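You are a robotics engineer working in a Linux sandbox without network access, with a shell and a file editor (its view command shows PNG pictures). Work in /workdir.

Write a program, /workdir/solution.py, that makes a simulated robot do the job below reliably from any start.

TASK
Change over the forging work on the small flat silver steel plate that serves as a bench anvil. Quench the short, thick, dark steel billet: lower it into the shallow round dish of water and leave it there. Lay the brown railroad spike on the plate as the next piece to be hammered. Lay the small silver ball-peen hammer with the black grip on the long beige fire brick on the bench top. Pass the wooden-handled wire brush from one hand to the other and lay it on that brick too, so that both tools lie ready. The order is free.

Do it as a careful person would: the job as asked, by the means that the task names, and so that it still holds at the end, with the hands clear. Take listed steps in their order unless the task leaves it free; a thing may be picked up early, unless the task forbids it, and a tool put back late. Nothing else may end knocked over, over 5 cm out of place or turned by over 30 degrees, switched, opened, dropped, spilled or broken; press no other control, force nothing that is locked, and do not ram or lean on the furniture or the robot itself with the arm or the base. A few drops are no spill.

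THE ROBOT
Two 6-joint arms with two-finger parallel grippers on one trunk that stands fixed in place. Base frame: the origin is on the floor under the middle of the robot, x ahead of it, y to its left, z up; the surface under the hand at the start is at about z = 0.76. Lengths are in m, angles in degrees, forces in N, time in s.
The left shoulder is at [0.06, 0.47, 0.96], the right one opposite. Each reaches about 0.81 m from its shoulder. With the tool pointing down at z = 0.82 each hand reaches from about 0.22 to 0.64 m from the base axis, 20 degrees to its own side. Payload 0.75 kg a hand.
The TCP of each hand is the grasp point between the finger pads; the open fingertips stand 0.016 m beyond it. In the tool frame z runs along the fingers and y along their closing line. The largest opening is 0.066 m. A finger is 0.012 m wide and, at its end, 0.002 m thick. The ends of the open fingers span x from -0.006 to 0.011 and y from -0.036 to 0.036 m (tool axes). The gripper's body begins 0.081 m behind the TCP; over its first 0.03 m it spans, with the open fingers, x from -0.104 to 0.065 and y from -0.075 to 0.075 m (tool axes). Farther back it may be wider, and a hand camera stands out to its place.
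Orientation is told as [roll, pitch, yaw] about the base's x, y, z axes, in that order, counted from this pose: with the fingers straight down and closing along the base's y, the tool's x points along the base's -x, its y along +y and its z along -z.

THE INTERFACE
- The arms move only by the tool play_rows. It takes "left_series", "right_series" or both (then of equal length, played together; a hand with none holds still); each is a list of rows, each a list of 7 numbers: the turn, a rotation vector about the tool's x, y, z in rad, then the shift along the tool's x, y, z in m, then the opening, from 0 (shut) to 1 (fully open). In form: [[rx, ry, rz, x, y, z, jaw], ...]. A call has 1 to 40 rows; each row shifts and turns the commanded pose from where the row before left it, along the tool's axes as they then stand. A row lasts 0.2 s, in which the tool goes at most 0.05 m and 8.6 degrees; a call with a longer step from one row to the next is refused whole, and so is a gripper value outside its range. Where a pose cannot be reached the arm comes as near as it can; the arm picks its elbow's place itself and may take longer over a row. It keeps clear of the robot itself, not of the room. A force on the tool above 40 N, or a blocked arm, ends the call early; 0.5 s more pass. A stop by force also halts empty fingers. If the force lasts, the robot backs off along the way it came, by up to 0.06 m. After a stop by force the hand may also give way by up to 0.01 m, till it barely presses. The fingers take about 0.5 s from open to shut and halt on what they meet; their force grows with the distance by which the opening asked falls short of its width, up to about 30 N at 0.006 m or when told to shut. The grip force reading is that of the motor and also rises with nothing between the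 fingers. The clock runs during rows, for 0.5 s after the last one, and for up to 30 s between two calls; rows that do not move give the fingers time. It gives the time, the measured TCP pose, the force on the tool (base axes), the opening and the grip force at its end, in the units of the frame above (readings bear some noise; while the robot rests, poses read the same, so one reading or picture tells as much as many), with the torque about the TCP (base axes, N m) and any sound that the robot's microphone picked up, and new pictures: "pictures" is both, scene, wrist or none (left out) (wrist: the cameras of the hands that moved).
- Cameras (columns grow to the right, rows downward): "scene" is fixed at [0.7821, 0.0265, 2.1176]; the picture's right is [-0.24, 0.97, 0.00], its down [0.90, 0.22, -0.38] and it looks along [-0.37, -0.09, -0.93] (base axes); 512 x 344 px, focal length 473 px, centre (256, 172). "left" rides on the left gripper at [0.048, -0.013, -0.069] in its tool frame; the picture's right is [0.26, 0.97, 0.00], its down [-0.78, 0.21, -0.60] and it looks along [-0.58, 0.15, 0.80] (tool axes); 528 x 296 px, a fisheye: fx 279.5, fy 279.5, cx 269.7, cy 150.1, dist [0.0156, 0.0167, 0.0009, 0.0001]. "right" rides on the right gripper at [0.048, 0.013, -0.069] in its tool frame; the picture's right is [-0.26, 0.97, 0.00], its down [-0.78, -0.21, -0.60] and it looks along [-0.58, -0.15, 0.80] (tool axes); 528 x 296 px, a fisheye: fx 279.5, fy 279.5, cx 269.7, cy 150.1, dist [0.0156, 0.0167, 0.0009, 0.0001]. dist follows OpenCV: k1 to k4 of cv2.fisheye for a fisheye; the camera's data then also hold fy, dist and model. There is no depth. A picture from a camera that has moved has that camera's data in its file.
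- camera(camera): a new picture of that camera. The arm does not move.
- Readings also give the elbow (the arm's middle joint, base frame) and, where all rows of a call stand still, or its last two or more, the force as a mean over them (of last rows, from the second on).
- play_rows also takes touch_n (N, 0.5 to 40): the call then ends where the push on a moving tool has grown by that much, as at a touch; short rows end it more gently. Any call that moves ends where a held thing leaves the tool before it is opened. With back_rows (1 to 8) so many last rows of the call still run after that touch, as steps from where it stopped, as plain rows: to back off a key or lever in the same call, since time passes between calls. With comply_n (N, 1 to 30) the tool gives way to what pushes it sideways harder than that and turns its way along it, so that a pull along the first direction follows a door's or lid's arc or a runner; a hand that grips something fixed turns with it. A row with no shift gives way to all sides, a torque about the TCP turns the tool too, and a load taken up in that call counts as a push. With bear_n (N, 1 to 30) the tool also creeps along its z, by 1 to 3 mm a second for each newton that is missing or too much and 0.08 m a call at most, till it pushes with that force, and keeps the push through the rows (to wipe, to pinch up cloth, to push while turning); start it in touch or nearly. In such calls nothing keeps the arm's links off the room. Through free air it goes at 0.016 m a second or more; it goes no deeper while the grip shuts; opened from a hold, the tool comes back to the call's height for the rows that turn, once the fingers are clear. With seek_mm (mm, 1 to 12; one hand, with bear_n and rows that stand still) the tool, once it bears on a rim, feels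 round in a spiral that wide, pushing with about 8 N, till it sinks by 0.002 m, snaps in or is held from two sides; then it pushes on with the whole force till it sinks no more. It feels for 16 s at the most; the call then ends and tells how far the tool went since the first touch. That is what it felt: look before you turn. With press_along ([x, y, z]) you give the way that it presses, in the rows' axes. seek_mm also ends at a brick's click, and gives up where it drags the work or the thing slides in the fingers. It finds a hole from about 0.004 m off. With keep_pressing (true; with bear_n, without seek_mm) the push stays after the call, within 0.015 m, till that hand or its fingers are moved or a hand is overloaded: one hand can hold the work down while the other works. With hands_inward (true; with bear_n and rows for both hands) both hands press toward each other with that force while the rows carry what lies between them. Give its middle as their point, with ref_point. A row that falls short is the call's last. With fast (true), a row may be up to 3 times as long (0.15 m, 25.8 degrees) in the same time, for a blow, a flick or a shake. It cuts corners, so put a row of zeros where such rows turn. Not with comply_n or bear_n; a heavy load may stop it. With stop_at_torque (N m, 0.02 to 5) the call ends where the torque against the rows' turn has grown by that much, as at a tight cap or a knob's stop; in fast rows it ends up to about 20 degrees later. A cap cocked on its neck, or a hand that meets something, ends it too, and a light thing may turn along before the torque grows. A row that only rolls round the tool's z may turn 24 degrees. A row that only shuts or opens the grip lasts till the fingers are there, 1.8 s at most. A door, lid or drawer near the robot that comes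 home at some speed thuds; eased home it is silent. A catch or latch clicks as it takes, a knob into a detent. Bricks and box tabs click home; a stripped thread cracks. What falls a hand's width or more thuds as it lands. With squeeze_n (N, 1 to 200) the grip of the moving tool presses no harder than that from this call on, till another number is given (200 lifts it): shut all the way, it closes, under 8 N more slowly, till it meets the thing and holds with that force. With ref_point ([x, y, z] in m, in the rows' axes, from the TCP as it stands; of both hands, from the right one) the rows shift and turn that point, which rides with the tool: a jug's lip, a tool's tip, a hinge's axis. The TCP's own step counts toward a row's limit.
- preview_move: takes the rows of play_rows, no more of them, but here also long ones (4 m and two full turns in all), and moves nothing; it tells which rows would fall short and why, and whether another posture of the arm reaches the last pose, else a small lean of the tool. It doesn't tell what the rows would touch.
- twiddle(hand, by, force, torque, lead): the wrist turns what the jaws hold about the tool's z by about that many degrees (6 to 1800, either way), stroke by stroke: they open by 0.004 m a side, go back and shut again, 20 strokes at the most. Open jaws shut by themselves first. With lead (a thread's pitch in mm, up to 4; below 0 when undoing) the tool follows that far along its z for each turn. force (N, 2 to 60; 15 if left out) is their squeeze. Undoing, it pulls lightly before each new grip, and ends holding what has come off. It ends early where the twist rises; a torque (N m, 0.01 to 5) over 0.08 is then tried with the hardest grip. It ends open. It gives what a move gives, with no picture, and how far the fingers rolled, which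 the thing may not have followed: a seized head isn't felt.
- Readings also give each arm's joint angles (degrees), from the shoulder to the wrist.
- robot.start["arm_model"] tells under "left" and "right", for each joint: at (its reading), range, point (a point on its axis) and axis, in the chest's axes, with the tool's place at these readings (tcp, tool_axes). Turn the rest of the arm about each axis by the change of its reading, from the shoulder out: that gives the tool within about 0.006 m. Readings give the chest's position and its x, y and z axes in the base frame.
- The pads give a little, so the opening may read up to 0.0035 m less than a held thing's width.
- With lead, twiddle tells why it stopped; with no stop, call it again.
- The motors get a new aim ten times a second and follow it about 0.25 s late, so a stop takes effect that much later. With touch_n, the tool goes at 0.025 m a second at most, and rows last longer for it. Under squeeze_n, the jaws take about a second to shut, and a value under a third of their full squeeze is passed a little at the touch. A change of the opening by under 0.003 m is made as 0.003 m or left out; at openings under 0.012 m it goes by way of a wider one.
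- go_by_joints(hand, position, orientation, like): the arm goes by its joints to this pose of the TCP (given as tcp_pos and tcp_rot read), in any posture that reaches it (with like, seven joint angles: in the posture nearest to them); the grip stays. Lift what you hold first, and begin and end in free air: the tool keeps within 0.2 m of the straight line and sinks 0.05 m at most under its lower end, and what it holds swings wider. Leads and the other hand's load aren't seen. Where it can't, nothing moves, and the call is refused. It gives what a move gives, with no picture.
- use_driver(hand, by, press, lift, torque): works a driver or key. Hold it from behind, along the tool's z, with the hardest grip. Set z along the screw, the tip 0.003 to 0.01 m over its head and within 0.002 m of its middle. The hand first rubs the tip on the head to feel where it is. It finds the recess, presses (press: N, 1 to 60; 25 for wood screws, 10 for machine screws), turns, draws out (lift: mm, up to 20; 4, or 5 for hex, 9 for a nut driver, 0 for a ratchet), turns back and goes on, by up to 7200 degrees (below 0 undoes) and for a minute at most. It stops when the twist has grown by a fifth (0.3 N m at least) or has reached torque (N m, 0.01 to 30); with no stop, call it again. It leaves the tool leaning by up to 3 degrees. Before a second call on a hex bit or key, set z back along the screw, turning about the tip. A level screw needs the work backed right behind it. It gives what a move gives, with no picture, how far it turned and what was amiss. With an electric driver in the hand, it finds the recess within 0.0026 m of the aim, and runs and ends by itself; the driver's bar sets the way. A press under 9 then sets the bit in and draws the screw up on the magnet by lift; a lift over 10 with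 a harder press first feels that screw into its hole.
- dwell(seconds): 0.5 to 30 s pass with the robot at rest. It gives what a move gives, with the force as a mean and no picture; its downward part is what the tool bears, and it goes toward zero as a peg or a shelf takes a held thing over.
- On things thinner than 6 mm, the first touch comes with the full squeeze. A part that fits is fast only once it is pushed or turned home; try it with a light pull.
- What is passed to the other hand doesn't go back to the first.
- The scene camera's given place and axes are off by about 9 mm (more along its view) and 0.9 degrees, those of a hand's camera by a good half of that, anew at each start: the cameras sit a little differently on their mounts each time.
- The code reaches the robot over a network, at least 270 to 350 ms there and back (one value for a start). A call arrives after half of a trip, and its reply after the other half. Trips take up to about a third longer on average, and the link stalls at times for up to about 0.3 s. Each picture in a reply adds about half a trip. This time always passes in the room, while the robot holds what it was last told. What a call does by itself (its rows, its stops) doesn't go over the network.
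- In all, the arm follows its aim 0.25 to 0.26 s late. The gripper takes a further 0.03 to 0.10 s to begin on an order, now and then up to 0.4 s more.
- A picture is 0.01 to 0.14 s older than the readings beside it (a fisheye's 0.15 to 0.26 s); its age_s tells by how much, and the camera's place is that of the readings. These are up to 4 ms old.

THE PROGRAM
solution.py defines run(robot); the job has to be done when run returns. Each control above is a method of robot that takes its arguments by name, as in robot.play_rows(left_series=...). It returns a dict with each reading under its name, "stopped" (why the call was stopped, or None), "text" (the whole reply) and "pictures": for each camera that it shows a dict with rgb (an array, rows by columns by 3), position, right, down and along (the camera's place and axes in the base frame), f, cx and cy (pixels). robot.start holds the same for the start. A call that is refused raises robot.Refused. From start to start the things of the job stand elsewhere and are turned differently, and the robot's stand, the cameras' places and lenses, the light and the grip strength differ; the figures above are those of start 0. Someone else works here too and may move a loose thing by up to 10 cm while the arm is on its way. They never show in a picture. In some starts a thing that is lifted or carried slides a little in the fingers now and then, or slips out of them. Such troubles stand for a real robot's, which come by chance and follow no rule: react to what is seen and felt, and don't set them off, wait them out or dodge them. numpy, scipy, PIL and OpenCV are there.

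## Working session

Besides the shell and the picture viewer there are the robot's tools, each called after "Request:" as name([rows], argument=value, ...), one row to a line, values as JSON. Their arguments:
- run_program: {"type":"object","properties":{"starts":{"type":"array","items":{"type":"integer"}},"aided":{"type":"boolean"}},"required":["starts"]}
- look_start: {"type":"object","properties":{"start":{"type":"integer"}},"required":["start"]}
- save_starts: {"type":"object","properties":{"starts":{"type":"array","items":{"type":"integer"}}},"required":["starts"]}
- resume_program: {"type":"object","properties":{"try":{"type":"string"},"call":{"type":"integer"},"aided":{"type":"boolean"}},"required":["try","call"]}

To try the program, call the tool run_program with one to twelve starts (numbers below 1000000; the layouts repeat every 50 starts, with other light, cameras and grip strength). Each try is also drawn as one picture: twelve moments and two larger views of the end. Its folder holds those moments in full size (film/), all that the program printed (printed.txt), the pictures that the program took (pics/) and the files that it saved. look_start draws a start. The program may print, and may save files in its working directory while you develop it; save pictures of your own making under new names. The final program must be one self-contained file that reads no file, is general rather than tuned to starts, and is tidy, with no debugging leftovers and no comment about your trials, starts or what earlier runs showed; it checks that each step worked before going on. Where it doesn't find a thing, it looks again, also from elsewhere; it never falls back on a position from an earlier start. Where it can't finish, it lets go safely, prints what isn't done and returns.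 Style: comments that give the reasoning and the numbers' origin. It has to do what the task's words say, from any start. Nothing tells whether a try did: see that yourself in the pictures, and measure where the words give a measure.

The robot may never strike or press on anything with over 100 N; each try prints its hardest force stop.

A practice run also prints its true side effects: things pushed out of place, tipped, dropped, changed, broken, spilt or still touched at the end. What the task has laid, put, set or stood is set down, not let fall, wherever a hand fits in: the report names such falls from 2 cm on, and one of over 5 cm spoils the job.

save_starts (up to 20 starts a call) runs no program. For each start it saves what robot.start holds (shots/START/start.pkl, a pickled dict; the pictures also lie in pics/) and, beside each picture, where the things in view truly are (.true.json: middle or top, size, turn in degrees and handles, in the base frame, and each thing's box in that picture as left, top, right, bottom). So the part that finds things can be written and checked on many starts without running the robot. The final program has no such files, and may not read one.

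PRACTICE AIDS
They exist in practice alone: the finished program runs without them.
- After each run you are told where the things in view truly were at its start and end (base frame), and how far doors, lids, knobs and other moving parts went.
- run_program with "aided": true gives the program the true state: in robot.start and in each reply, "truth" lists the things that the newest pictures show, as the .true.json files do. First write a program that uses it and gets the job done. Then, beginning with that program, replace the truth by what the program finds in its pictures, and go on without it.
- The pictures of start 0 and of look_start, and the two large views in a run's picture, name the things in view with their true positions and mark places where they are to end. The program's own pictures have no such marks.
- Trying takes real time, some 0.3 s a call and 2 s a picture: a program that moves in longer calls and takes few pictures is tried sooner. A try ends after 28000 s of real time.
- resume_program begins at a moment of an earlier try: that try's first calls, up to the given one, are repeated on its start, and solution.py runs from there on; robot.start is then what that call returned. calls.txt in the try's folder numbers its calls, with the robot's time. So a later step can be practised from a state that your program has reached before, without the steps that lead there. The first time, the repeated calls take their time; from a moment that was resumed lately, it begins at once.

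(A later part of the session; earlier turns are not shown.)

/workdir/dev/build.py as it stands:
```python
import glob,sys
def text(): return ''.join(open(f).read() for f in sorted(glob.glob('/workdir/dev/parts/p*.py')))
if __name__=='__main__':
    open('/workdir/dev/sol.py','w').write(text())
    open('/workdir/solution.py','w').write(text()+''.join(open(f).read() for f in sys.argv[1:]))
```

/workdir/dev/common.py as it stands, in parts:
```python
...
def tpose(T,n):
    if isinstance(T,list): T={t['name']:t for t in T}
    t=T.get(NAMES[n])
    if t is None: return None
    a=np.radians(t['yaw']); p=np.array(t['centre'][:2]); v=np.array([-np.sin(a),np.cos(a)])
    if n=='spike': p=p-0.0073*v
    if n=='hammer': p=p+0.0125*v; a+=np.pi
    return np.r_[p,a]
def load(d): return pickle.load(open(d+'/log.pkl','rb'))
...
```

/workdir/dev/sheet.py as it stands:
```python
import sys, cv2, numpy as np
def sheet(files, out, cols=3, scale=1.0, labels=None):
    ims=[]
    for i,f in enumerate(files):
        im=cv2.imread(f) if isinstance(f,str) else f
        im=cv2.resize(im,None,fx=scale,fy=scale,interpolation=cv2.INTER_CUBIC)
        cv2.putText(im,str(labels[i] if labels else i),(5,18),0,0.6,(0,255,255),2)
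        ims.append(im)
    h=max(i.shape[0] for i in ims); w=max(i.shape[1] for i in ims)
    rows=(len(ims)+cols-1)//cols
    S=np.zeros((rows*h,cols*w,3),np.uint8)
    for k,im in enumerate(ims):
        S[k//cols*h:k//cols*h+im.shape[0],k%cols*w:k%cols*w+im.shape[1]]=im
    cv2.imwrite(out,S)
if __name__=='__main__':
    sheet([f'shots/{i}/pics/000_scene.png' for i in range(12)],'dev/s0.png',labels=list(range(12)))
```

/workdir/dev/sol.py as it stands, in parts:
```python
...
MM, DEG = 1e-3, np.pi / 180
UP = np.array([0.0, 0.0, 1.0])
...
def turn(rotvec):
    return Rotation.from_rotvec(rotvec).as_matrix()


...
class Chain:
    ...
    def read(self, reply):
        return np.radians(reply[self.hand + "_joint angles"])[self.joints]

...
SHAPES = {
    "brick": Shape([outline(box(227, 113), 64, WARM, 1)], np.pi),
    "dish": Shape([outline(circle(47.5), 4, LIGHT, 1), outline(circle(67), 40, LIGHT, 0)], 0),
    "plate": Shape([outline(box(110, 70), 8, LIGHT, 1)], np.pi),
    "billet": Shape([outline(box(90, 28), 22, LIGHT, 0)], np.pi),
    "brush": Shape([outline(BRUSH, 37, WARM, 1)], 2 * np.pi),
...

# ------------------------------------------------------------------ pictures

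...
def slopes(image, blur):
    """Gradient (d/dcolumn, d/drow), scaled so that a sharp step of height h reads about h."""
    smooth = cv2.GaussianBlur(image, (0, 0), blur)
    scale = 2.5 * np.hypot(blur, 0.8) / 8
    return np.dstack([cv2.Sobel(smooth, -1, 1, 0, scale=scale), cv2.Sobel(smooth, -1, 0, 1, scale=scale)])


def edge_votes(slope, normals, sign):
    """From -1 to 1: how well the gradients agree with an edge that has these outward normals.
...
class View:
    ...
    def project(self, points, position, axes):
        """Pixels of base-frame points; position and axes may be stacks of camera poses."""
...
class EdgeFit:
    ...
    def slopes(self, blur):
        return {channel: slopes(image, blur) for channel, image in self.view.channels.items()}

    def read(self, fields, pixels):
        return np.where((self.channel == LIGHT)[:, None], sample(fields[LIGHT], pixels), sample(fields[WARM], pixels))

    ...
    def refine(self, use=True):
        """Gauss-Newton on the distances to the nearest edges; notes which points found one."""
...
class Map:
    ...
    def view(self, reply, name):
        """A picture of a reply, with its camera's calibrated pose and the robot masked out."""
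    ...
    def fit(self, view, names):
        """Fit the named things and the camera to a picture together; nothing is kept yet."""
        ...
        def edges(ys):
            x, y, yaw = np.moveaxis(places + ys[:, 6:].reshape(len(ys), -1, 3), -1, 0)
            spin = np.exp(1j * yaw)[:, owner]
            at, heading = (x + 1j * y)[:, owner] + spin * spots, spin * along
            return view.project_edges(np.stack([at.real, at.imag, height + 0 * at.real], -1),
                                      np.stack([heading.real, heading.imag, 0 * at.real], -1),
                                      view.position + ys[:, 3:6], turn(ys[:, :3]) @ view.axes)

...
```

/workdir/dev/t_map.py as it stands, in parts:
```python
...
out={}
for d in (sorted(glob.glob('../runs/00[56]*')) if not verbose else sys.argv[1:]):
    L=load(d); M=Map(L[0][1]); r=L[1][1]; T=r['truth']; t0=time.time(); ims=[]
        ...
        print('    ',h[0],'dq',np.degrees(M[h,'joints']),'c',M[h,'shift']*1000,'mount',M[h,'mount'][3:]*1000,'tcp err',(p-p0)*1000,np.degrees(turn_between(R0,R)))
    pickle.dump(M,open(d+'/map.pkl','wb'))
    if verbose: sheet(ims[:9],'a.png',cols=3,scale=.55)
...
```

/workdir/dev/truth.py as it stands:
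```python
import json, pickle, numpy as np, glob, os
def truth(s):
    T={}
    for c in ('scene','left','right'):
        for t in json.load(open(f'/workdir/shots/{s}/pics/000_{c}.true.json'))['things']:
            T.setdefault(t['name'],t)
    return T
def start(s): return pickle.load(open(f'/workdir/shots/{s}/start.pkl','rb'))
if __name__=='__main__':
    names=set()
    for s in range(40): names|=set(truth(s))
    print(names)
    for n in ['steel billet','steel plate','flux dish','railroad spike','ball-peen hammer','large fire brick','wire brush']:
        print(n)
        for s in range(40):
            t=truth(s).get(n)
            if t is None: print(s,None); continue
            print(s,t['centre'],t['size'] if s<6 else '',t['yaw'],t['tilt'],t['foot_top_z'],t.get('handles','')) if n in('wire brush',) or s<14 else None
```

View /workdir/dev/a.png

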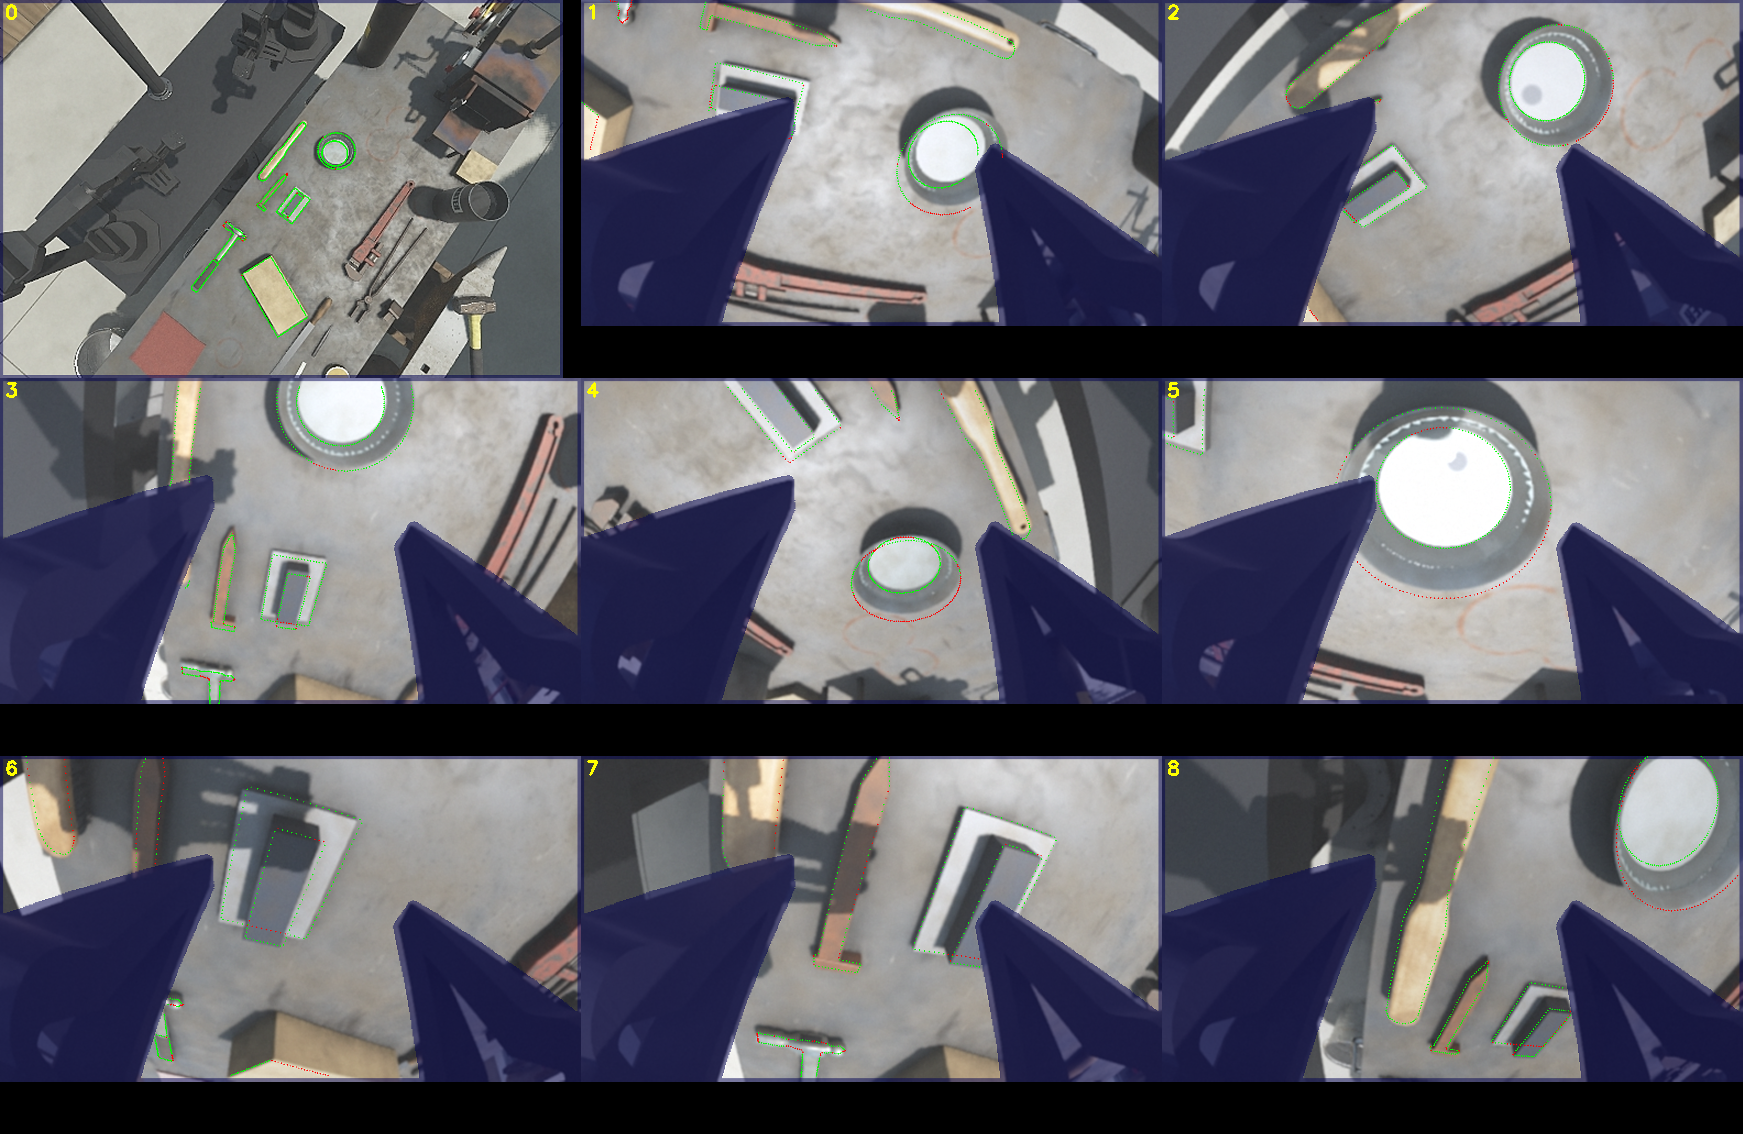

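```bash
cd /workdir/dev; cat > t_shape.py <<'E'
from common import *
import copy
OL=[(n,k) for n,s in SHAPES.items() for k in range(len(s.outlines))]
par={o:np.zeros(5) for o in OL}  # dz, grow, length scale, du, dv (mm)
par['dish',0][0]=3; par['dish',1][0]=-2
def shaped(n,k,p):
    o=SHAPES[n].outlines[k]; P=o.points+o.normals*p[1]*MM+p[3:5]*MM; P=P+np.outer(o.points[:,0]/.1,[p[2]*MM,0])
    return o._replace(points=P,z=o.z+p[0]*MM)
runs=[(load(d),pickle.load(open(d+'/map.pkl','rb'))) for d in sorted(glob.glob('../runs/00[56]*'))]
for it in range(4):
    H=np.zeros((5*len(OL),)*2); g=np.zeros(5*len(OL)); sup={n:[] for n in SHAPES}
    for L,M0 in runs:
        M=copy.deepcopy(M0); T=L[1][1]['truth']
        M.shapes={n:s._replace(outlines=[shaped(n,k,par[n,k]) for k in range(len(s.outlines))]) for n,s in SHAPES.items()}
        sh=np.mean([M[n][:2]-tpose(T,n)[:2] for n in SHAPES],0)
        for n in SHAPES: M.x[M.slots[n]]=tpose(T,n)+[*sh,0]; s=M.slots[n]; M.cov[s]=0; M.cov[:,s]=0
        M.cov=M.cov*4
        for tag,r in L[2:]:
            for c in r.get('pictures') or {}:
                v=M.view(r,c); f=M.fit(v,list(SHAPES))
                f.prior[6:,6:]=np.diag(np.diag(f.prior)[6:])*.15; f.prior[:6,:6]*=9; f.prior[:6,6:]=0; f.prior[6:,:6]=0; f.refine()
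                for n in SHAPES:
                    if f.share[n]>.5: sup[n].append(f.support[n])
                C=v.position+f.y[3:6]; R=turn(f.y[:3])@v.axes
                def pix(par,dy=np.zeros(6)):
                    X=[]
                    for i,(n,k) in enumerate(OL):
                        o=shaped(n,k,par[n,k]); j=list(SHAPES).index(n); pl=M[n]+f.y[6+3*j:9+3*j]
                        X.append(np.c_[o.points@turn(UP*pl[2])[:2,:2].T+pl[:2],np.full(len(o.points),M.base[n]+o.z)])
                    return v.project(np.vstack(X),C+dy[3:],turn(dy[:3])@R)
                P0=pix(par); N=f.edges(f.y[None])[1][0]; off=np.arange(-3,3.1,.25); line=P0+off[:,None,None]*N
                sl=f.read(f.slopes(.8),line); rise=-(sl*N).sum(-1); st=np.where(f.sign,rise,np.abs(rise)); j=st.argmax(0); miss=off[j]
                w=np.maximum(edge_votes(sl,N,f.sign),0)[j,np.arange(len(j))]*f.visible*(np.abs(miss)<3)/(1+(miss/1.5)**2)
                Jc=np.array([((pix(par,d*1e-4)-P0)*N).sum(1)/1e-4 for d in np.eye(6)]).T
                own=np.concatenate([[i]*len(SHAPES[n].outlines[k].points) for i,(n,k) in enumerate(OL)]); Js=np.zeros((len(P0),5*len(OL)))
                for a in range(5): Js[np.arange(len(own)),own*5+a]=((pix({o:p+np.eye(5)[a]*.1 for o,p in par.items()})-P0)*N).sum(1)/.1
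                Hc=np.linalg.inv(Jc.T@(Jc*w[:,None])+np.linalg.inv(f.prior[:6,:6])); B=Js.T@(Jc*w[:,None])
                H+=Js.T@(Js*w[:,None])-B@Hc@B.T; g+=Js.T@(w*miss)-B@Hc@(Jc.T@(w*miss))
    pr=np.ones((len(OL),5))*3.
    for i,(n,k) in enumerate(OL):
        if n in('plate','billet'): pr[i,[0,2,3,4]]=1e7
        if n=='brick': pr[i,[3,4]]=1e7
        if n=='dish': pr[i,2:]=1e7
    d=np.linalg.solve(H+np.diag(pr.ravel()),g).reshape(-1,5)
    for o,e in zip(OL,d): par[o]+=e*1.3
    print({n:round(np.mean(s),2) for n,s in sup.items()})
for o in OL: print(o,par[o])
E
time python3 t_shape.py
```

```text
{'brick': 0.61, 'dish': 0.68, 'plate': 0.77, 'billet': 0.74, 'brush': 0.66, 'spike': 0.65, 'hammer': 0.49}
{'brick': 0.62, 'dish': 0.71, 'plate': 0.77, 'billet': 0.74, 'brush': 0.71, 'spike': 0.68, 'hammer': 0.57}
{'brick': 0.62, 'dish': 0.71, 'plate': 0.77, 'billet': 0.75, 'brush': 0.71, 'spike': 0.68, 'hammer': 0.59}
{'brick': 0.62, 'dish': 0.71, 'plate': 0.77, 'billet': 0.75, 'brush': 0.72, 'spike': 0.68, 'hammer': 0.59}
('brick', 0) [-1.5  1.1  0.3  0.   0. ]
('dish', 0) [ 7.6  0.1  0.   0.  -0. ]
('dish', 1) [-0.9  0.7 -0.  -0.   0. ]
('plate', 0) [-0.  -0.1  0.   0.  -0. ]
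('billet', 0) [-0.  -0.1  0.  -0.  -0. ]
('brush', 0) [-4.8  1.1  2.  -2.   0.4]
('spike', 0) [ 0.4  0.6 -1.   0.8  0.2]
('hammer', 0) [ 2.8 -1.1 -1.2 -1.2  0.6]
('hammer', 1) [ 1.9  1.2 -0.1 -0.2  2.1]
real	3m56.411s
user	7m31.178s
sys	0m13.425s
```

```bash
cd /workdir; ls -la . dev dev/parts; wc -l dev/parts/*; cat dev/parts/p1_geometry.py dev/parts/p2_shapes.py
```

```text
.:
total 36
drwxr-xr-x  7 agent agent 4096 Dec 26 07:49 .
drwxr-xr-x 22 root  root  4096 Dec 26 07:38 ..
drwxr-xr-x  3 agent agent 4096 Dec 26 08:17 dev
drwxr-xr-x  2 agent agent 4096 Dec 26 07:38 pics
drwxr-xr-x 14 agent agent 4096 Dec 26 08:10 runs
drwxr-xr-x 42 agent agent 4096 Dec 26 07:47 shots
-rw-r--r--  1 agent agent 7084 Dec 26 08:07 solution.py
drwxr-xr-x  3 agent agent 4096 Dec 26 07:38 start0

dev:
total 5636
drwxr-xr-x 3 agent agent    4096 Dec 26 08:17 .
drwxr-xr-x 7 agent agent    4096 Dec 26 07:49 ..
-rw-r--r-- 1 agent agent 2305695 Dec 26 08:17 a.png
-rw-r--r-- 1 agent agent    1982 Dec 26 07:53 arm1.py
-rw-r--r-- 1 agent agent    1686 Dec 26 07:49 base0.py
-rw-r--r-- 1 agent agent     286 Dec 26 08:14 build.py
-rw-r--r-- 1 agent agent    1222 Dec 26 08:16 common.py
-rw-r--r-- 1 agent agent    5299 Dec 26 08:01 efit.py
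-rw-r--r-- 1 agent agent    1102 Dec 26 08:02 errmodel.py
-rw-r--r-- 1 agent agent    1569 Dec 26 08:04 fing.py
-rw-r--r-- 1 agent agent    3859 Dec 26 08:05 fing2.py
-rw-r--r-- 1 agent agent    1293 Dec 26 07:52 fitbox.py
-rw-r--r-- 1 agent agent    1019 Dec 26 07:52 geo.py
-rw-r--r-- 1 agent agent    1314 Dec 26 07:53 kin.py
-rw-r--r-- 1 agent agent    3000 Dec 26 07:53 lib0.py
-rw-r--r-- 1 agent agent    2182 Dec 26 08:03 ortho.py
drwxr-xr-x 2 agent agent    4096 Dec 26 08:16 parts
-rw-r--r-- 1 agent agent 3343917 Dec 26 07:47 s0.png
-rw-r--r-- 1 agent agent     765 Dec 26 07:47 sheet.py
-rw-r--r-- 1 agent agent     440 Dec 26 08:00 show.py
-rw-r--r-- 1 agent agent   24239 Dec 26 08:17 sol.py
-rw-r--r-- 1 agent agent    2002 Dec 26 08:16 t_map.py
-rw-r--r-- 1 agent agent    3112 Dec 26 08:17 t_shape.py
-rw-r--r-- 1 agent agent     539 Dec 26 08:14 t_sweep.py
-rw-r--r-- 1 agent agent     830 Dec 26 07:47 truth.py

dev/parts:
total 40
drwxr-xr-x 2 agent agent  4096 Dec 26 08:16 .
drwxr-xr-x 3 agent agent  4096 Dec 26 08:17 ..
-rw-r--r-- 1 agent agent  2552 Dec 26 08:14 p1_geometry.py
-rw-r--r-- 1 agent agent  2738 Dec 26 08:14 p2_shapes.py
-rw-r--r-- 1 agent agent  5748 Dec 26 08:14 p3_view.py
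-rw-r--r-- 1 agent agent 13201 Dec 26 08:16 p4_align.py
   66 dev/parts/p1_geometry.py
   55 dev/parts/p2_shapes.py
  104 dev/parts/p3_view.py
  241 dev/parts/p4_align.py
  466 total
from collections import namedtuple

import cv2
import numpy as np
from scipy.spatial.transform import Rotation

HANDS = ("left", "right")
BENCH_Z = 0.76      # bench top, from the robot's description
FULL_OPEN = 0.066   # largest opening of the jaws
MM, DEG = 1e-3, np.pi / 180
UP = np.array([0.0, 0.0, 1.0])


# ------------------------------------------------------------------ geometry

def turn(rotvec):
    return Rotation.from_rotvec(rotvec).as_matrix()


def turn_between(a, b):
    """Rotation vector, in base axes, that takes the axes a to the axes b."""
    return Rotation.from_matrix(b @ a.T).as_rotvec()


def wrap(angle, period=2 * np.pi):
    return (angle + period / 2) % period - period / 2


def tool_axes(heading, lean=0.0, roll=0.0):
    """Tool axes (columns). The hand camera faces `heading`; `lean` swings the fingers that way."""
    return Rotation.from_euler("xyz", [roll, -lean, heading]).as_matrix() * [-1, 1, -1]


def read_pose(reply, hand):
    roll, pitch, yaw = np.radians(reply[hand + "_tcp_rot"])
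    return np.array(reply[hand + "_tcp_pos"]), tool_axes(yaw, -pitch, roll)


class Chain:
    """Kinematics of one arm, from the model that the robot gives of itself."""

    def __init__(self, start, hand):
        model = start["arm_model"][hand]
        origin = np.array(start["chest position"])
        self.hand = hand
        self.joints = [i for i, (low, high) in enumerate(model["range"]) if high > low]
        self.home = np.radians(model["at"])[self.joints]
        self.low, self.high = np.radians(model["range"])[self.joints].T
        self.points = np.array(model["point"])[self.joints] + origin
        self.axes = np.array(model["axis"])[self.joints]
        self.axes /= np.linalg.norm(self.axes, axis=1, keepdims=True)
        self.tcp = np.array(model["tcp"]) + origin
        self.tool = Rotation.from_matrix(np.array(model["tool_axes"]).T).as_matrix()

    def read(self, reply):
        return np.radians(reply[self.hand + "_joint angles"])[self.joints]

    def forward(self, q):
        """TCP, tool axes, and a point on and the direction of each joint's axis."""
        rot, shift, points, axes = np.eye(3), np.zeros(3), [], []
        for step, point, axis in zip(turn(self.axes * (q - self.home)[:, None]), self.points, self.axes):
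            points.append(rot @ point + shift)
            axes.append(rot @ axis)
            shift = shift + rot @ (point - step @ point)
            rot = rot @ step
        return rot @ self.tcp + shift, rot @ self.tool, np.array(points), np.array(axes)


# -------------------------------------------------------------------- things

# An outline runs counter-clockwise round a level face, `z` above what the thing lies on.
# It is looked for in the picture's `channel`; `sign` is +1 where the face stands out from
# its surroundings in that channel, and 0 where that depends on how the shadows fall.
Outline = namedtuple("Outline", "points normals z channel sign")
LIGHT, WARM = 0, 1


def outline(corners, z, channel, sign, closed=True):
    """Points every 4 mm along a polygon given in mm, with their outward normals."""
    corners = np.array(corners, float)
    ends = np.roll(corners, -1, axis=0) if closed else corners[1:]
    points, normals = [], []
    for a, b in zip(corners, ends):
        length = np.linalg.norm(b - a)
        count = max(1, round(length / (4 if length > 40 else 2.5)))  # short edges fix the ends: more weight
        points += [a + (b - a) * (i + 0.5) / count for i in range(count)]
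        normals += [np.array([b[1] - a[1], a[0] - b[0]]) / length] * count
    return Outline(np.array(points) * MM, np.array(normals), z * MM, channel, sign)


def box(length, width):
    return [(-length / 2, -width / 2), (length / 2, -width / 2), (length / 2, width / 2), (-length / 2, width / 2)]


def circle(radius):
    return [(radius * np.cos(a), radius * np.sin(a)) for a in np.arange(72) * 5 * DEG]


def both_sides(half):
    """A polygon that is symmetric about its long axis, from its left half listed tail to head."""
    return [(u, -v) for u, v in half] + half[::-1]


SPIKE = [(-81, 0), (-57, -7.5), (69, -7.5), (69, -11), (80, -9), (79, 24), (69, 25), (69, 7.5), (-57, 7.5)]
BRUSH = both_sides([(-133, 4), (-128, 9.5), (-118, 11.5), (-15, 9.5), (12, 14.5), (118, 14.5), (127, 11), (132, 4)])
HAMMER_STEEL = [(-5, -9), (106, -9.5), (107, -17), (110, -21), (108, -28), (117, -35), (126, -28), (123, -20),
                (128, -12), (128, 10), (123, 27), (126, 32), (126, 59), (107, 59), (107, 32), (110, 27), (106, 10),
                (-5, 9)]
HAMMER_GRIP = [(-5, 11.5), (-120, 13.5), (-125, 9), (-125, -9), (-120, -13.5), (-5, -11.5)]

Shape = namedtuple("Shape", "outlines period")
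SHAPES = {
    "brick": Shape([outline(box(227, 113), 64, WARM, 1)], np.pi),
    "dish": Shape([outline(circle(47.5), 4, LIGHT, 1), outline(circle(67), 40, LIGHT, 0)], 0),
    "plate": Shape([outline(box(110, 70), 8, LIGHT, 1)], np.pi),
    "billet": Shape([outline(box(90, 28), 22, LIGHT, 0)], np.pi),
    "brush": Shape([outline(BRUSH, 37, WARM, 1)], 2 * np.pi),
    "spike": Shape([outline(SPIKE, 15, WARM, 1)], 2 * np.pi),
    "hammer": Shape([outline(HAMMER_STEEL, 12, LIGHT, 1), outline(HAMMER_GRIP, 12, LIGHT, 0, closed=False)],
                    2 * np.pi),
}
```

```bash
cd /workdir; cat dev/parts/p3_view.py dev/parts/p4_align.py
```

```text
# ------------------------------------------------------------------ pictures

def sample(image, pixels):
    """Bilinear values of an image at an array of pixel positions; 0 outside it."""
    flat = pixels.reshape(-1, 2).astype(np.float32)
    padded = np.vstack([flat, np.zeros((-len(flat) % 512, 2), np.float32)]).reshape(-1, 512, 2)
    values = cv2.remap(image, padded, None, cv2.INTER_LINEAR)
    return values.reshape(-1, *image.shape[2:])[:len(flat)].reshape(*pixels.shape[:-1], *image.shape[2:])


def slopes(image, blur):
    """Gradient (d/dcolumn, d/drow), scaled so that a sharp step of height h reads about h."""
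    smooth = cv2.GaussianBlur(image, (0, 0), blur)
    scale = 2.5 * np.hypot(blur, 0.8) / 8
    return np.dstack([cv2.Sobel(smooth, -1, 1, 0, scale=scale), cv2.Sobel(smooth, -1, 0, 1, scale=scale)])


def edge_votes(slope, normals, sign):
    """From -1 to 1: how well the gradients agree with an edge that has these outward normals.

    Steps well over 0.12 (12 % in brightness) all count alike, so that a hard shadow edge
    doesn't outweigh the fainter true edge beside it, while stains count for little.
    """
    across = slope[..., 0] * normals[..., 0] + slope[..., 1] * normals[..., 1]
    along = slope[..., 0] * normals[..., 1] - slope[..., 1] * normals[..., 0]
    power = across ** 2 + along ** 2 + 0.12 ** 2
    return np.where(sign, -across * np.abs(across), across ** 2 - along ** 2) / power


class View:
    """One picture, its lens, and which of its pixels show the bench rather than the robot."""

    def __init__(self, picture):
        self.picture = picture
        self.position = np.array(picture["position"], float)
        self.axes = Rotation.from_matrix(np.array([picture[k] for k in ("right", "down", "along")]).T).as_matrix()
        # Logarithms make the steps at edges independent of exposure and colour cast.
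        red, green, blue = np.moveaxis(np.log(picture["rgb"].astype(np.float32) + 12), -1, 0)
        light = (red + green + blue) / 3
        self.channels = {LIGHT: light, WARM: red - blue + 0.3 * light}
        self.clear = np.zeros(light.shape, np.float32)
        self.clear[3:-3, 3:-3] = 1

    def project(self, points, position, axes):
        """Pixels of base-frame points; position and axes may be stacks of camera poses."""
        lens = self.picture
        x, y, z = np.moveaxis((points - position[..., None, :]) @ axes, -1, 0)
        if "dist" in lens:
            radius = np.hypot(x, y) + 1e-9
            angle = np.arctan2(radius, z)
            scale = angle * np.polyval([*lens["dist"][::-1], 1], angle ** 2) / radius
        else:
            scale = 1 / np.maximum(z, 1e-3)
        return np.stack([lens["cx"] + lens["f"] * x * scale, lens["cy"] + lens.get("fy", lens["f"]) * y * scale], -1)

    def project_edges(self, points, tangents, position, axes):
        """Pixels of edge points, and the unit normals there (outward, for faces seen from above)."""
        pixels = self.project(points, position, axes)
        ahead = self.project(points + tangents * MM, position, axes) - pixels
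        ahead /= np.linalg.norm(ahead, axis=-1, keepdims=True) + 1e-9
        return pixels, np.stack([-ahead[..., 1], ahead[..., 0]], -1)

    def hide(self, pixels, margin=4):
        polygon = [np.clip(pixels, -4000, 4000).astype(np.int32)]
        cv2.fillPoly(self.clear, polygon, 0)
        cv2.polylines(self.clear, polygon, True, 0, 2 * margin)

    def sweep(self, shape, base, low, high, count=1):
        """The best places (support, x, y, yaw) of a shape with its origin between low and high.

        The picture is redrawn as a map of the plane of each outline, where the outline has its
        true size wherever it lies; all places and turns are then tried.
        """
        cell, bins = 2 * MM, 32
        pad = int(max(np.linalg.norm(o.points, axis=1).max() for o in shape.outlines) / cell) + 2
        rows, cols = (int((b - a) / cell) + 1 for a, b in zip(low, high))
        x, y = np.meshgrid(*(a + cell * np.arange(-pad, n + pad) for a, n in zip(low, (rows, cols))), indexing="ij")
        directions = np.arange(bins) * 2 * np.pi / bins
        normals = np.stack([np.sin(directions), np.cos(directions)], -1).astype(np.float32)[:, None, None]
        maps = []
        for o in shape.outlines:
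            pixels = self.project(np.dstack([x, y, np.full_like(x, base + o.z)]), self.position, self.axes)
            plan = sample(cv2.GaussianBlur(self.channels[o.channel], (0, 0), 0.6), pixels)
            clear = cv2.erode(sample(self.clear, pixels), np.ones((3, 3)))
            maps.append((edge_votes(slopes(plan, 0.8), normals, o.sign) * clear).astype(np.float32))
        best, best_yaw = np.full((rows, cols), -np.inf), np.zeros((rows, cols))
        for yaw in np.arange(0, shape.period + 1e-6, 2.5 * DEG):
            total, rot = np.zeros((rows, cols), np.float32), turn(UP * yaw)[:2, :2]
            for o, votes in zip(shape.outlines, maps):
                cells = np.round(o.points @ rot.T / cell).astype(int) + pad
                facing = np.round((np.arctan2(o.normals[:, 1], o.normals[:, 0]) + yaw) * bins / 2 / np.pi)
                for (i, j), k in zip(cells, facing.astype(int) % bins):
                    total += votes[k, i:i + rows, j:j + cols]
            best_yaw[total > best] = yaw
            best = np.maximum(best, total)
        places = []
        for _ in range(count):
            i, j = np.unravel_index(best.argmax(), best.shape)
            support = best[i, j] / sum(len(o.points) for o in shape.outlines)
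            places.append((support, low[0] + i * cell, low[1] + j * cell, best_yaw[i, j]))
            best[max(i - 8, 0):i + 9, max(j - 8, 0):j + 9] = -np.inf
        return places


class EdgeFit:
    """Fits a model's edges to a picture.

    `edges(ys)` gives the pixels and outward normals of the model's edge points for a stack of
    parameter vectors; the parameters have mean 0 and the covariance `prior` before the fit.
    """

    def __init__(self, view, edges, channel, sign, prior):
        self.view, self.edges, self.channel, self.sign, self.prior = view, edges, channel, sign, prior
        self.y = np.zeros(len(prior))
        self.information = np.zeros_like(prior)

    def slopes(self, blur):
        return {channel: slopes(image, blur) for channel, image in self.view.channels.items()}

    def read(self, fields, pixels):
        return np.where((self.channel == LIGHT)[:, None], sample(fields[LIGHT], pixels), sample(fields[WARM], pixels))

    def search(self):
        """Random search over the prior, from a blurred picture to a sharp one."""
        random = np.random.default_rng(0)
        root = np.linalg.cholesky(self.prior)

        def draw(count):
            return random.normal(size=(count, len(root))) @ root.T

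        reach = np.median(np.linalg.norm(self.edges(draw(40))[0] - self.edges(self.y[None])[0], axis=-1))
        ys = draw(int(np.clip(100 * reach, 300, 3000))) * 1.2
        for blur in (4, 3, 2.2, 1.6, 1.2, 1):
            if blur > max(reach / 2, 1.2):
                continue
            fields, score = self.slopes(blur), []
            for part in np.array_split(ys, len(ys) // 300 + 1):
                pixels, normals = self.edges(part)
                votes = edge_votes(self.read(fields, pixels), normals, self.sign)
                score.append(((votes - 0.1) * sample(self.view.clear, pixels)).sum(1))
            # Among equally good fits the one nearer the prior's middle wins.
            score = np.concatenate(score) - 0.3 * (np.linalg.solve(root, ys.T) ** 2).sum(0)
            best = ys[np.argsort(-score)[:20]]
            ys = np.vstack([best, np.repeat(best, 20, axis=0) + draw(400) * min(0.5, 1.3 * blur / reach)])
        self.y = best[0]

    def refine(self, use=True):
        """Gauss-Newton on the distances to the nearest edges; notes which points found one."""
        fields, steps = self.slopes(0.8), np.sqrt(np.diag(self.prior)) * 0.01
        prior_information = np.linalg.inv(self.prior)
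        for window in (3.5, 3, 2.5, 2, 2):
            pixels, normals = self.edges(np.vstack([self.y, self.y + np.diag(steps)]))
            jacobian = ((pixels[1:] - pixels[0]) * normals[0]).sum(-1).T / steps
            offsets = np.arange(-window, window + 0.1, 0.25)
            line = pixels[0] + offsets[:, None, None] * normals[0]
            slope = self.read(fields, line)
            rise = -(slope * normals[0]).sum(-1)
            strength = np.where(self.sign, rise, np.abs(rise))
            peak = np.zeros(strength.shape, bool)
            peak[1:-1] = (strength[1:-1] > strength[:-2]) & (strength[1:-1] >= strength[2:])
            votes = np.maximum(edge_votes(slope, normals[0], self.sign), 0) * peak
            nearest = (votes / (1 + (offsets[:, None] / window) ** 2)).argmax(0)
            miss = offsets[nearest]
            self.visible = sample(self.view.clear, line).min(0) > 0.99
            self.votes = votes[nearest, np.arange(len(miss))] * self.visible / (1 + (miss / 1.5) ** 4)
            # Neighbouring points err alike, so each counts as if it were good to 1.2 px only.
            weight = self.votes * use / 1.2 ** 2
            self.information = jacobian.T @ (jacobian * weight[:, None])
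            self.y = self.y + np.linalg.solve(self.information + prior_information,
                                              jacobian.T @ (weight * miss) - prior_information @ self.y)


# Corners of the open finger on the tool's +y side as the hand camera sees it (tool axes, mm):
# far end of the outer edge, the two corners of the tip, far end of the inner edge.
FINGER = np.array([(18.3, 54.5, -30), (8.8, 34.5, 16), (-1, 33, 16), (-18.4, 38, -30)]) * MM
MOUNT_SPREAD = np.array([0.4 * DEG] * 3 + [4 * MM, 4 * MM, 5 * MM])  # "a good half" of 9 mm and 0.9 degrees


def finger_edges():
    shares = (np.linspace(0.15, 0.97, 24), np.linspace(0.2, 0.8, 8), np.linspace(0.03, 1.2, 24))
    points = np.vstack([a + np.outer(t, b - a) for a, b, t in zip(FINGER, FINGER[1:], shares)])
    tangents = np.vstack([[(b - a) / np.linalg.norm(b - a)] * len(t) for a, b, t in zip(FINGER, FINGER[1:], shares)])
    return np.vstack([points, points * [1, -1, 1]]), np.vstack([tangents, tangents * [-1, 1, -1]])


class Map:
    """Where the things are, and how far the arms and cameras are from what they report.

    The arms' readings are off by several degrees, which offsets at the six joints explain well.
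    One Kalman filter holds those offsets, the cameras' mounts and the things' places (x, y, yaw),
    so every picture of known things also sharpens the hand-eye calibration.
    """

    def __init__(self, start):
        self.chains = {hand: Chain(start, hand) for hand in HANDS}
        self.slots, spreads = {}, []
        blocks = {"scene": [0.8 * DEG] * 3 + [10 * MM, 10 * MM, 16 * MM]}
        for hand in HANDS:
            blocks[hand, "joints"] = np.array([1.5, 1.2, 1.2, 3, 3, 3.5]) * DEG
            blocks[hand, "shift"] = [8 * MM] * 3
            blocks[hand, "mount"] = MOUNT_SPREAD
        blocks.update({name: [1.0] * 3 for name in SHAPES})
        for key, spread in blocks.items():
            self.slots[key] = slice(len(spreads), len(spreads) + len(spread))
            spreads += list(spread)
        self.x, self.cov = np.zeros(len(spreads)), np.diag(np.square(spreads))
        self.shapes = dict(SHAPES)
        self.base = {}     # height of what each thing lies on; only things whose place is known
        self.mounts = {}   # nominal pose of each hand camera in its tool frame
        for hand in HANDS:
            view, (tcp, tool) = View(start["pictures"][hand]), read_pose(start, hand)
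            self.mounts[hand] = (view.position - tcp) @ tool, tool.T @ view.axes
            # The joint offsets turn the tool by degrees but move its TCP by millimetres only.
            q = self.chains[hand].read(start)
            slope = self.jacobian(lambda x: self.tool_pose(hand, q, x)[0])
            self.absorb(slope, np.eye(3) * (6 * MM) ** 2, np.zeros(3), np.zeros((3, 3)))

    def __getitem__(self, key):
        return self.x[self.slots[key]].copy()

    def jacobian(self, function):
        middle = function(self.x)
        return np.array([(function(self.x + step) - middle) / 1e-5 for step in np.eye(len(self.x)) * 1e-5]).T

    def absorb(self, slope, noise, y, after):
        """Take in that y = slope (x - self.x) + noise came out as y, with the covariance `after`."""
        before = slope @ self.cov @ slope.T + noise
        gain = np.linalg.solve(before, slope @ self.cov).T
        self.x = self.x + gain @ y
        self.cov = self.cov - gain @ (before - after) @ gain.T
        self.cov = (self.cov + self.cov.T) / 2

    def tool_pose(self, hand, q, x=None):
        """True TCP and tool axes at the joint readings q."""
        x = self.x if x is None else x
        tcp, tool, _, _ = self.chains[hand].forward(q + x[self.slots[hand, "joints"]])
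        return tcp + x[self.slots[hand, "shift"]], tool

    def mount(self, hand, error):
        position, axes = self.mounts[hand]
        return position + error[..., 3:], turn(error[..., :3]) @ axes

    def camera_pose(self, view, x):
        if view.name == "scene":
            error = x[self.slots["scene"]]
            return view.told[0] + error[3:], turn(error[:3]) @ view.told[1]
        tcp, tool = self.tool_pose(view.name, self.chains[view.name].read(view.reply), x)
        position, axes = self.mount(view.name, x[self.slots[view.name, "mount"]])
        return tcp + tool @ position, tool @ axes

    def fit_mount(self, reply, hand):
        """Find the camera's place on its hand from the dark, fully open fingers in its picture."""
        view, (points, tangents) = View(reply["pictures"][hand]), finger_edges()
        view.channels[LIGHT] *= -1
        slot = self.slots[hand, "mount"]
        fit = EdgeFit(view, lambda ys: view.project_edges(points, tangents, *self.mount(hand, self.x[slot] + ys)),
                      np.full(len(points), LIGHT), np.ones(len(points)), self.cov[slot, slot].copy())
        fit.search()
        fit.refine()
        support = fit.votes.sum() / max(fit.visible.sum(), 1)
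        if support > 0.5:
            after = np.linalg.inv(fit.information / 2 + np.linalg.inv(fit.prior))
            self.absorb(np.eye(len(self.x))[slot], 0, fit.y, after)
        return support

    def view(self, reply, name):
        """A picture of a reply, with its camera's calibrated pose and the robot masked out."""
        view = View(reply["pictures"][name])
        view.name, view.reply, view.told = name, reply, (view.position, view.axes)
        view.position, view.axes = self.camera_pose(view, self.x)
        if name != "scene":
            self.hide_fingers(view, reply[name + "_grip_width"])
        return view

    def hide_fingers(self, view, width):
        outer, tip, heel, inner = FINGER - [0, (FULL_OPEN - width) / 2, 0]
        # Once the jaws leave their stop, the fingers' bosses rise over the outer edge, up to the tips' level.
        outer = tip + 1.5 * (outer - tip) if width > 0.06 else tip + [0, 0.3, 0]
        corners = np.array([outer, tip, heel, heel + 1.8 * (inner - heel), (-0.03, 0.2, -0.09), (0.03, 0.2, -0.06)])
        rim = np.vstack([np.linspace(a, b, 12) for a, b in zip(corners, np.roll(corners, -1, axis=0))])
        for side in (1, -1):
            view.hide(view.project(rim * [1, side, 1], *self.mount(view.name, self[view.name, "mount"])))

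    def put(self, name, place, base, view=None):
        """Start a thing's estimate afresh; found in `view`, it shares that camera's error."""
        slot = self.slots[name]
        self.x[slot], self.base[name] = place, base
        link = np.eye(len(self.x))
        link[slot] = 0
        if view is not None:
            height = base + self.shapes[name].outlines[0].z
            ray = (np.array([*place[:2], height]) - view.position) @ view.axes

            def foot(x):
                position, axes = self.camera_pose(view, x)
                down = axes @ ray
                yaw = turn_between(view.axes, axes)[2]
                return np.array([*(position + down * (height - position[2]) / down[2])[:2], yaw])

            link[slot] = self.jacobian(foot)
        self.cov = link @ self.cov @ link.T
        self.cov[slot, slot] += np.diag(np.square([3 * MM, 3 * MM, 2 * DEG]))

    def fit(self, view, names):
        """Fit the named things and the camera to a picture together; nothing is kept yet."""
        parts = [(i, o, self.base[name]) for i, name in enumerate(names) for o in self.shapes[name].outlines]
        owner, channel, sign, height = np.vstack([[(i, o.channel, o.sign, base + o.z)] * len(o.points)
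                                                  for i, o, base in parts]).T
        owner = owner.astype(int)
        spots = np.vstack([o.points for _, o, _ in parts]) @ [1, 1j]
        along = np.vstack([o.normals for _, o, _ in parts]) @ [1j, -1]
        places = np.array([self[name] for name in names])

        def edges(ys):
            x, y, yaw = np.moveaxis(places + ys[:, 6:].reshape(len(ys), -1, 3), -1, 0)
            spin = np.exp(1j * yaw)[:, owner]
            at, heading = (x + 1j * y)[:, owner] + spin * spots, spin * along
            return view.project_edges(np.stack([at.real, at.imag, height + 0 * at.real], -1),
                                      np.stack([heading.real, heading.imag, 0 * at.real], -1),
                                      view.position + ys[:, 3:6], turn(ys[:, :3]) @ view.axes)

        def seen(x):
            position, axes = self.camera_pose(view, x)
            return np.concatenate([turn_between(view.axes, axes), position, *(x[self.slots[n]] for n in names)])

        # What the filter's model leaves out: sag and play in the arm, and the outlines' own errors.
        slack = [0.01 * DEG] * 3 + [0.1 * MM] * 3 if view.name == "scene" else [0.25 * DEG] * 3 + [1.2 * MM] * 3
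        noise = np.diag(np.square(slack + [0.8 * MM, 0.8 * MM, 0.4 * DEG] * len(names)))
        slope = self.jacobian(seen)
        fit = EdgeFit(view, edges, channel, sign, slope @ self.cov @ slope.T + noise)
        fit.search()
        fit.refine()
        fit.slope, fit.noise, fit.owner = slope, noise, owner
        fit.share = {n: fit.visible[owner == i].mean() for i, n in enumerate(names)}
        fit.support = {n: fit.votes[owner == i].sum() / max(fit.visible[owner == i].sum(), 1)
                       for i, n in enumerate(names)}
        return fit

    def keep(self, fit, names):
        """Update the filter from a fit, with the edges of the named things only."""
        fit.refine(np.isin(fit.owner, [i for i, name in enumerate(fit.share) if name in names]))
        self.absorb(fit.slope, fit.noise, fit.y, np.linalg.inv(fit.information + np.linalg.inv(fit.prior)))
        fit.view.position, fit.view.axes = self.camera_pose(fit.view, self.x)
```

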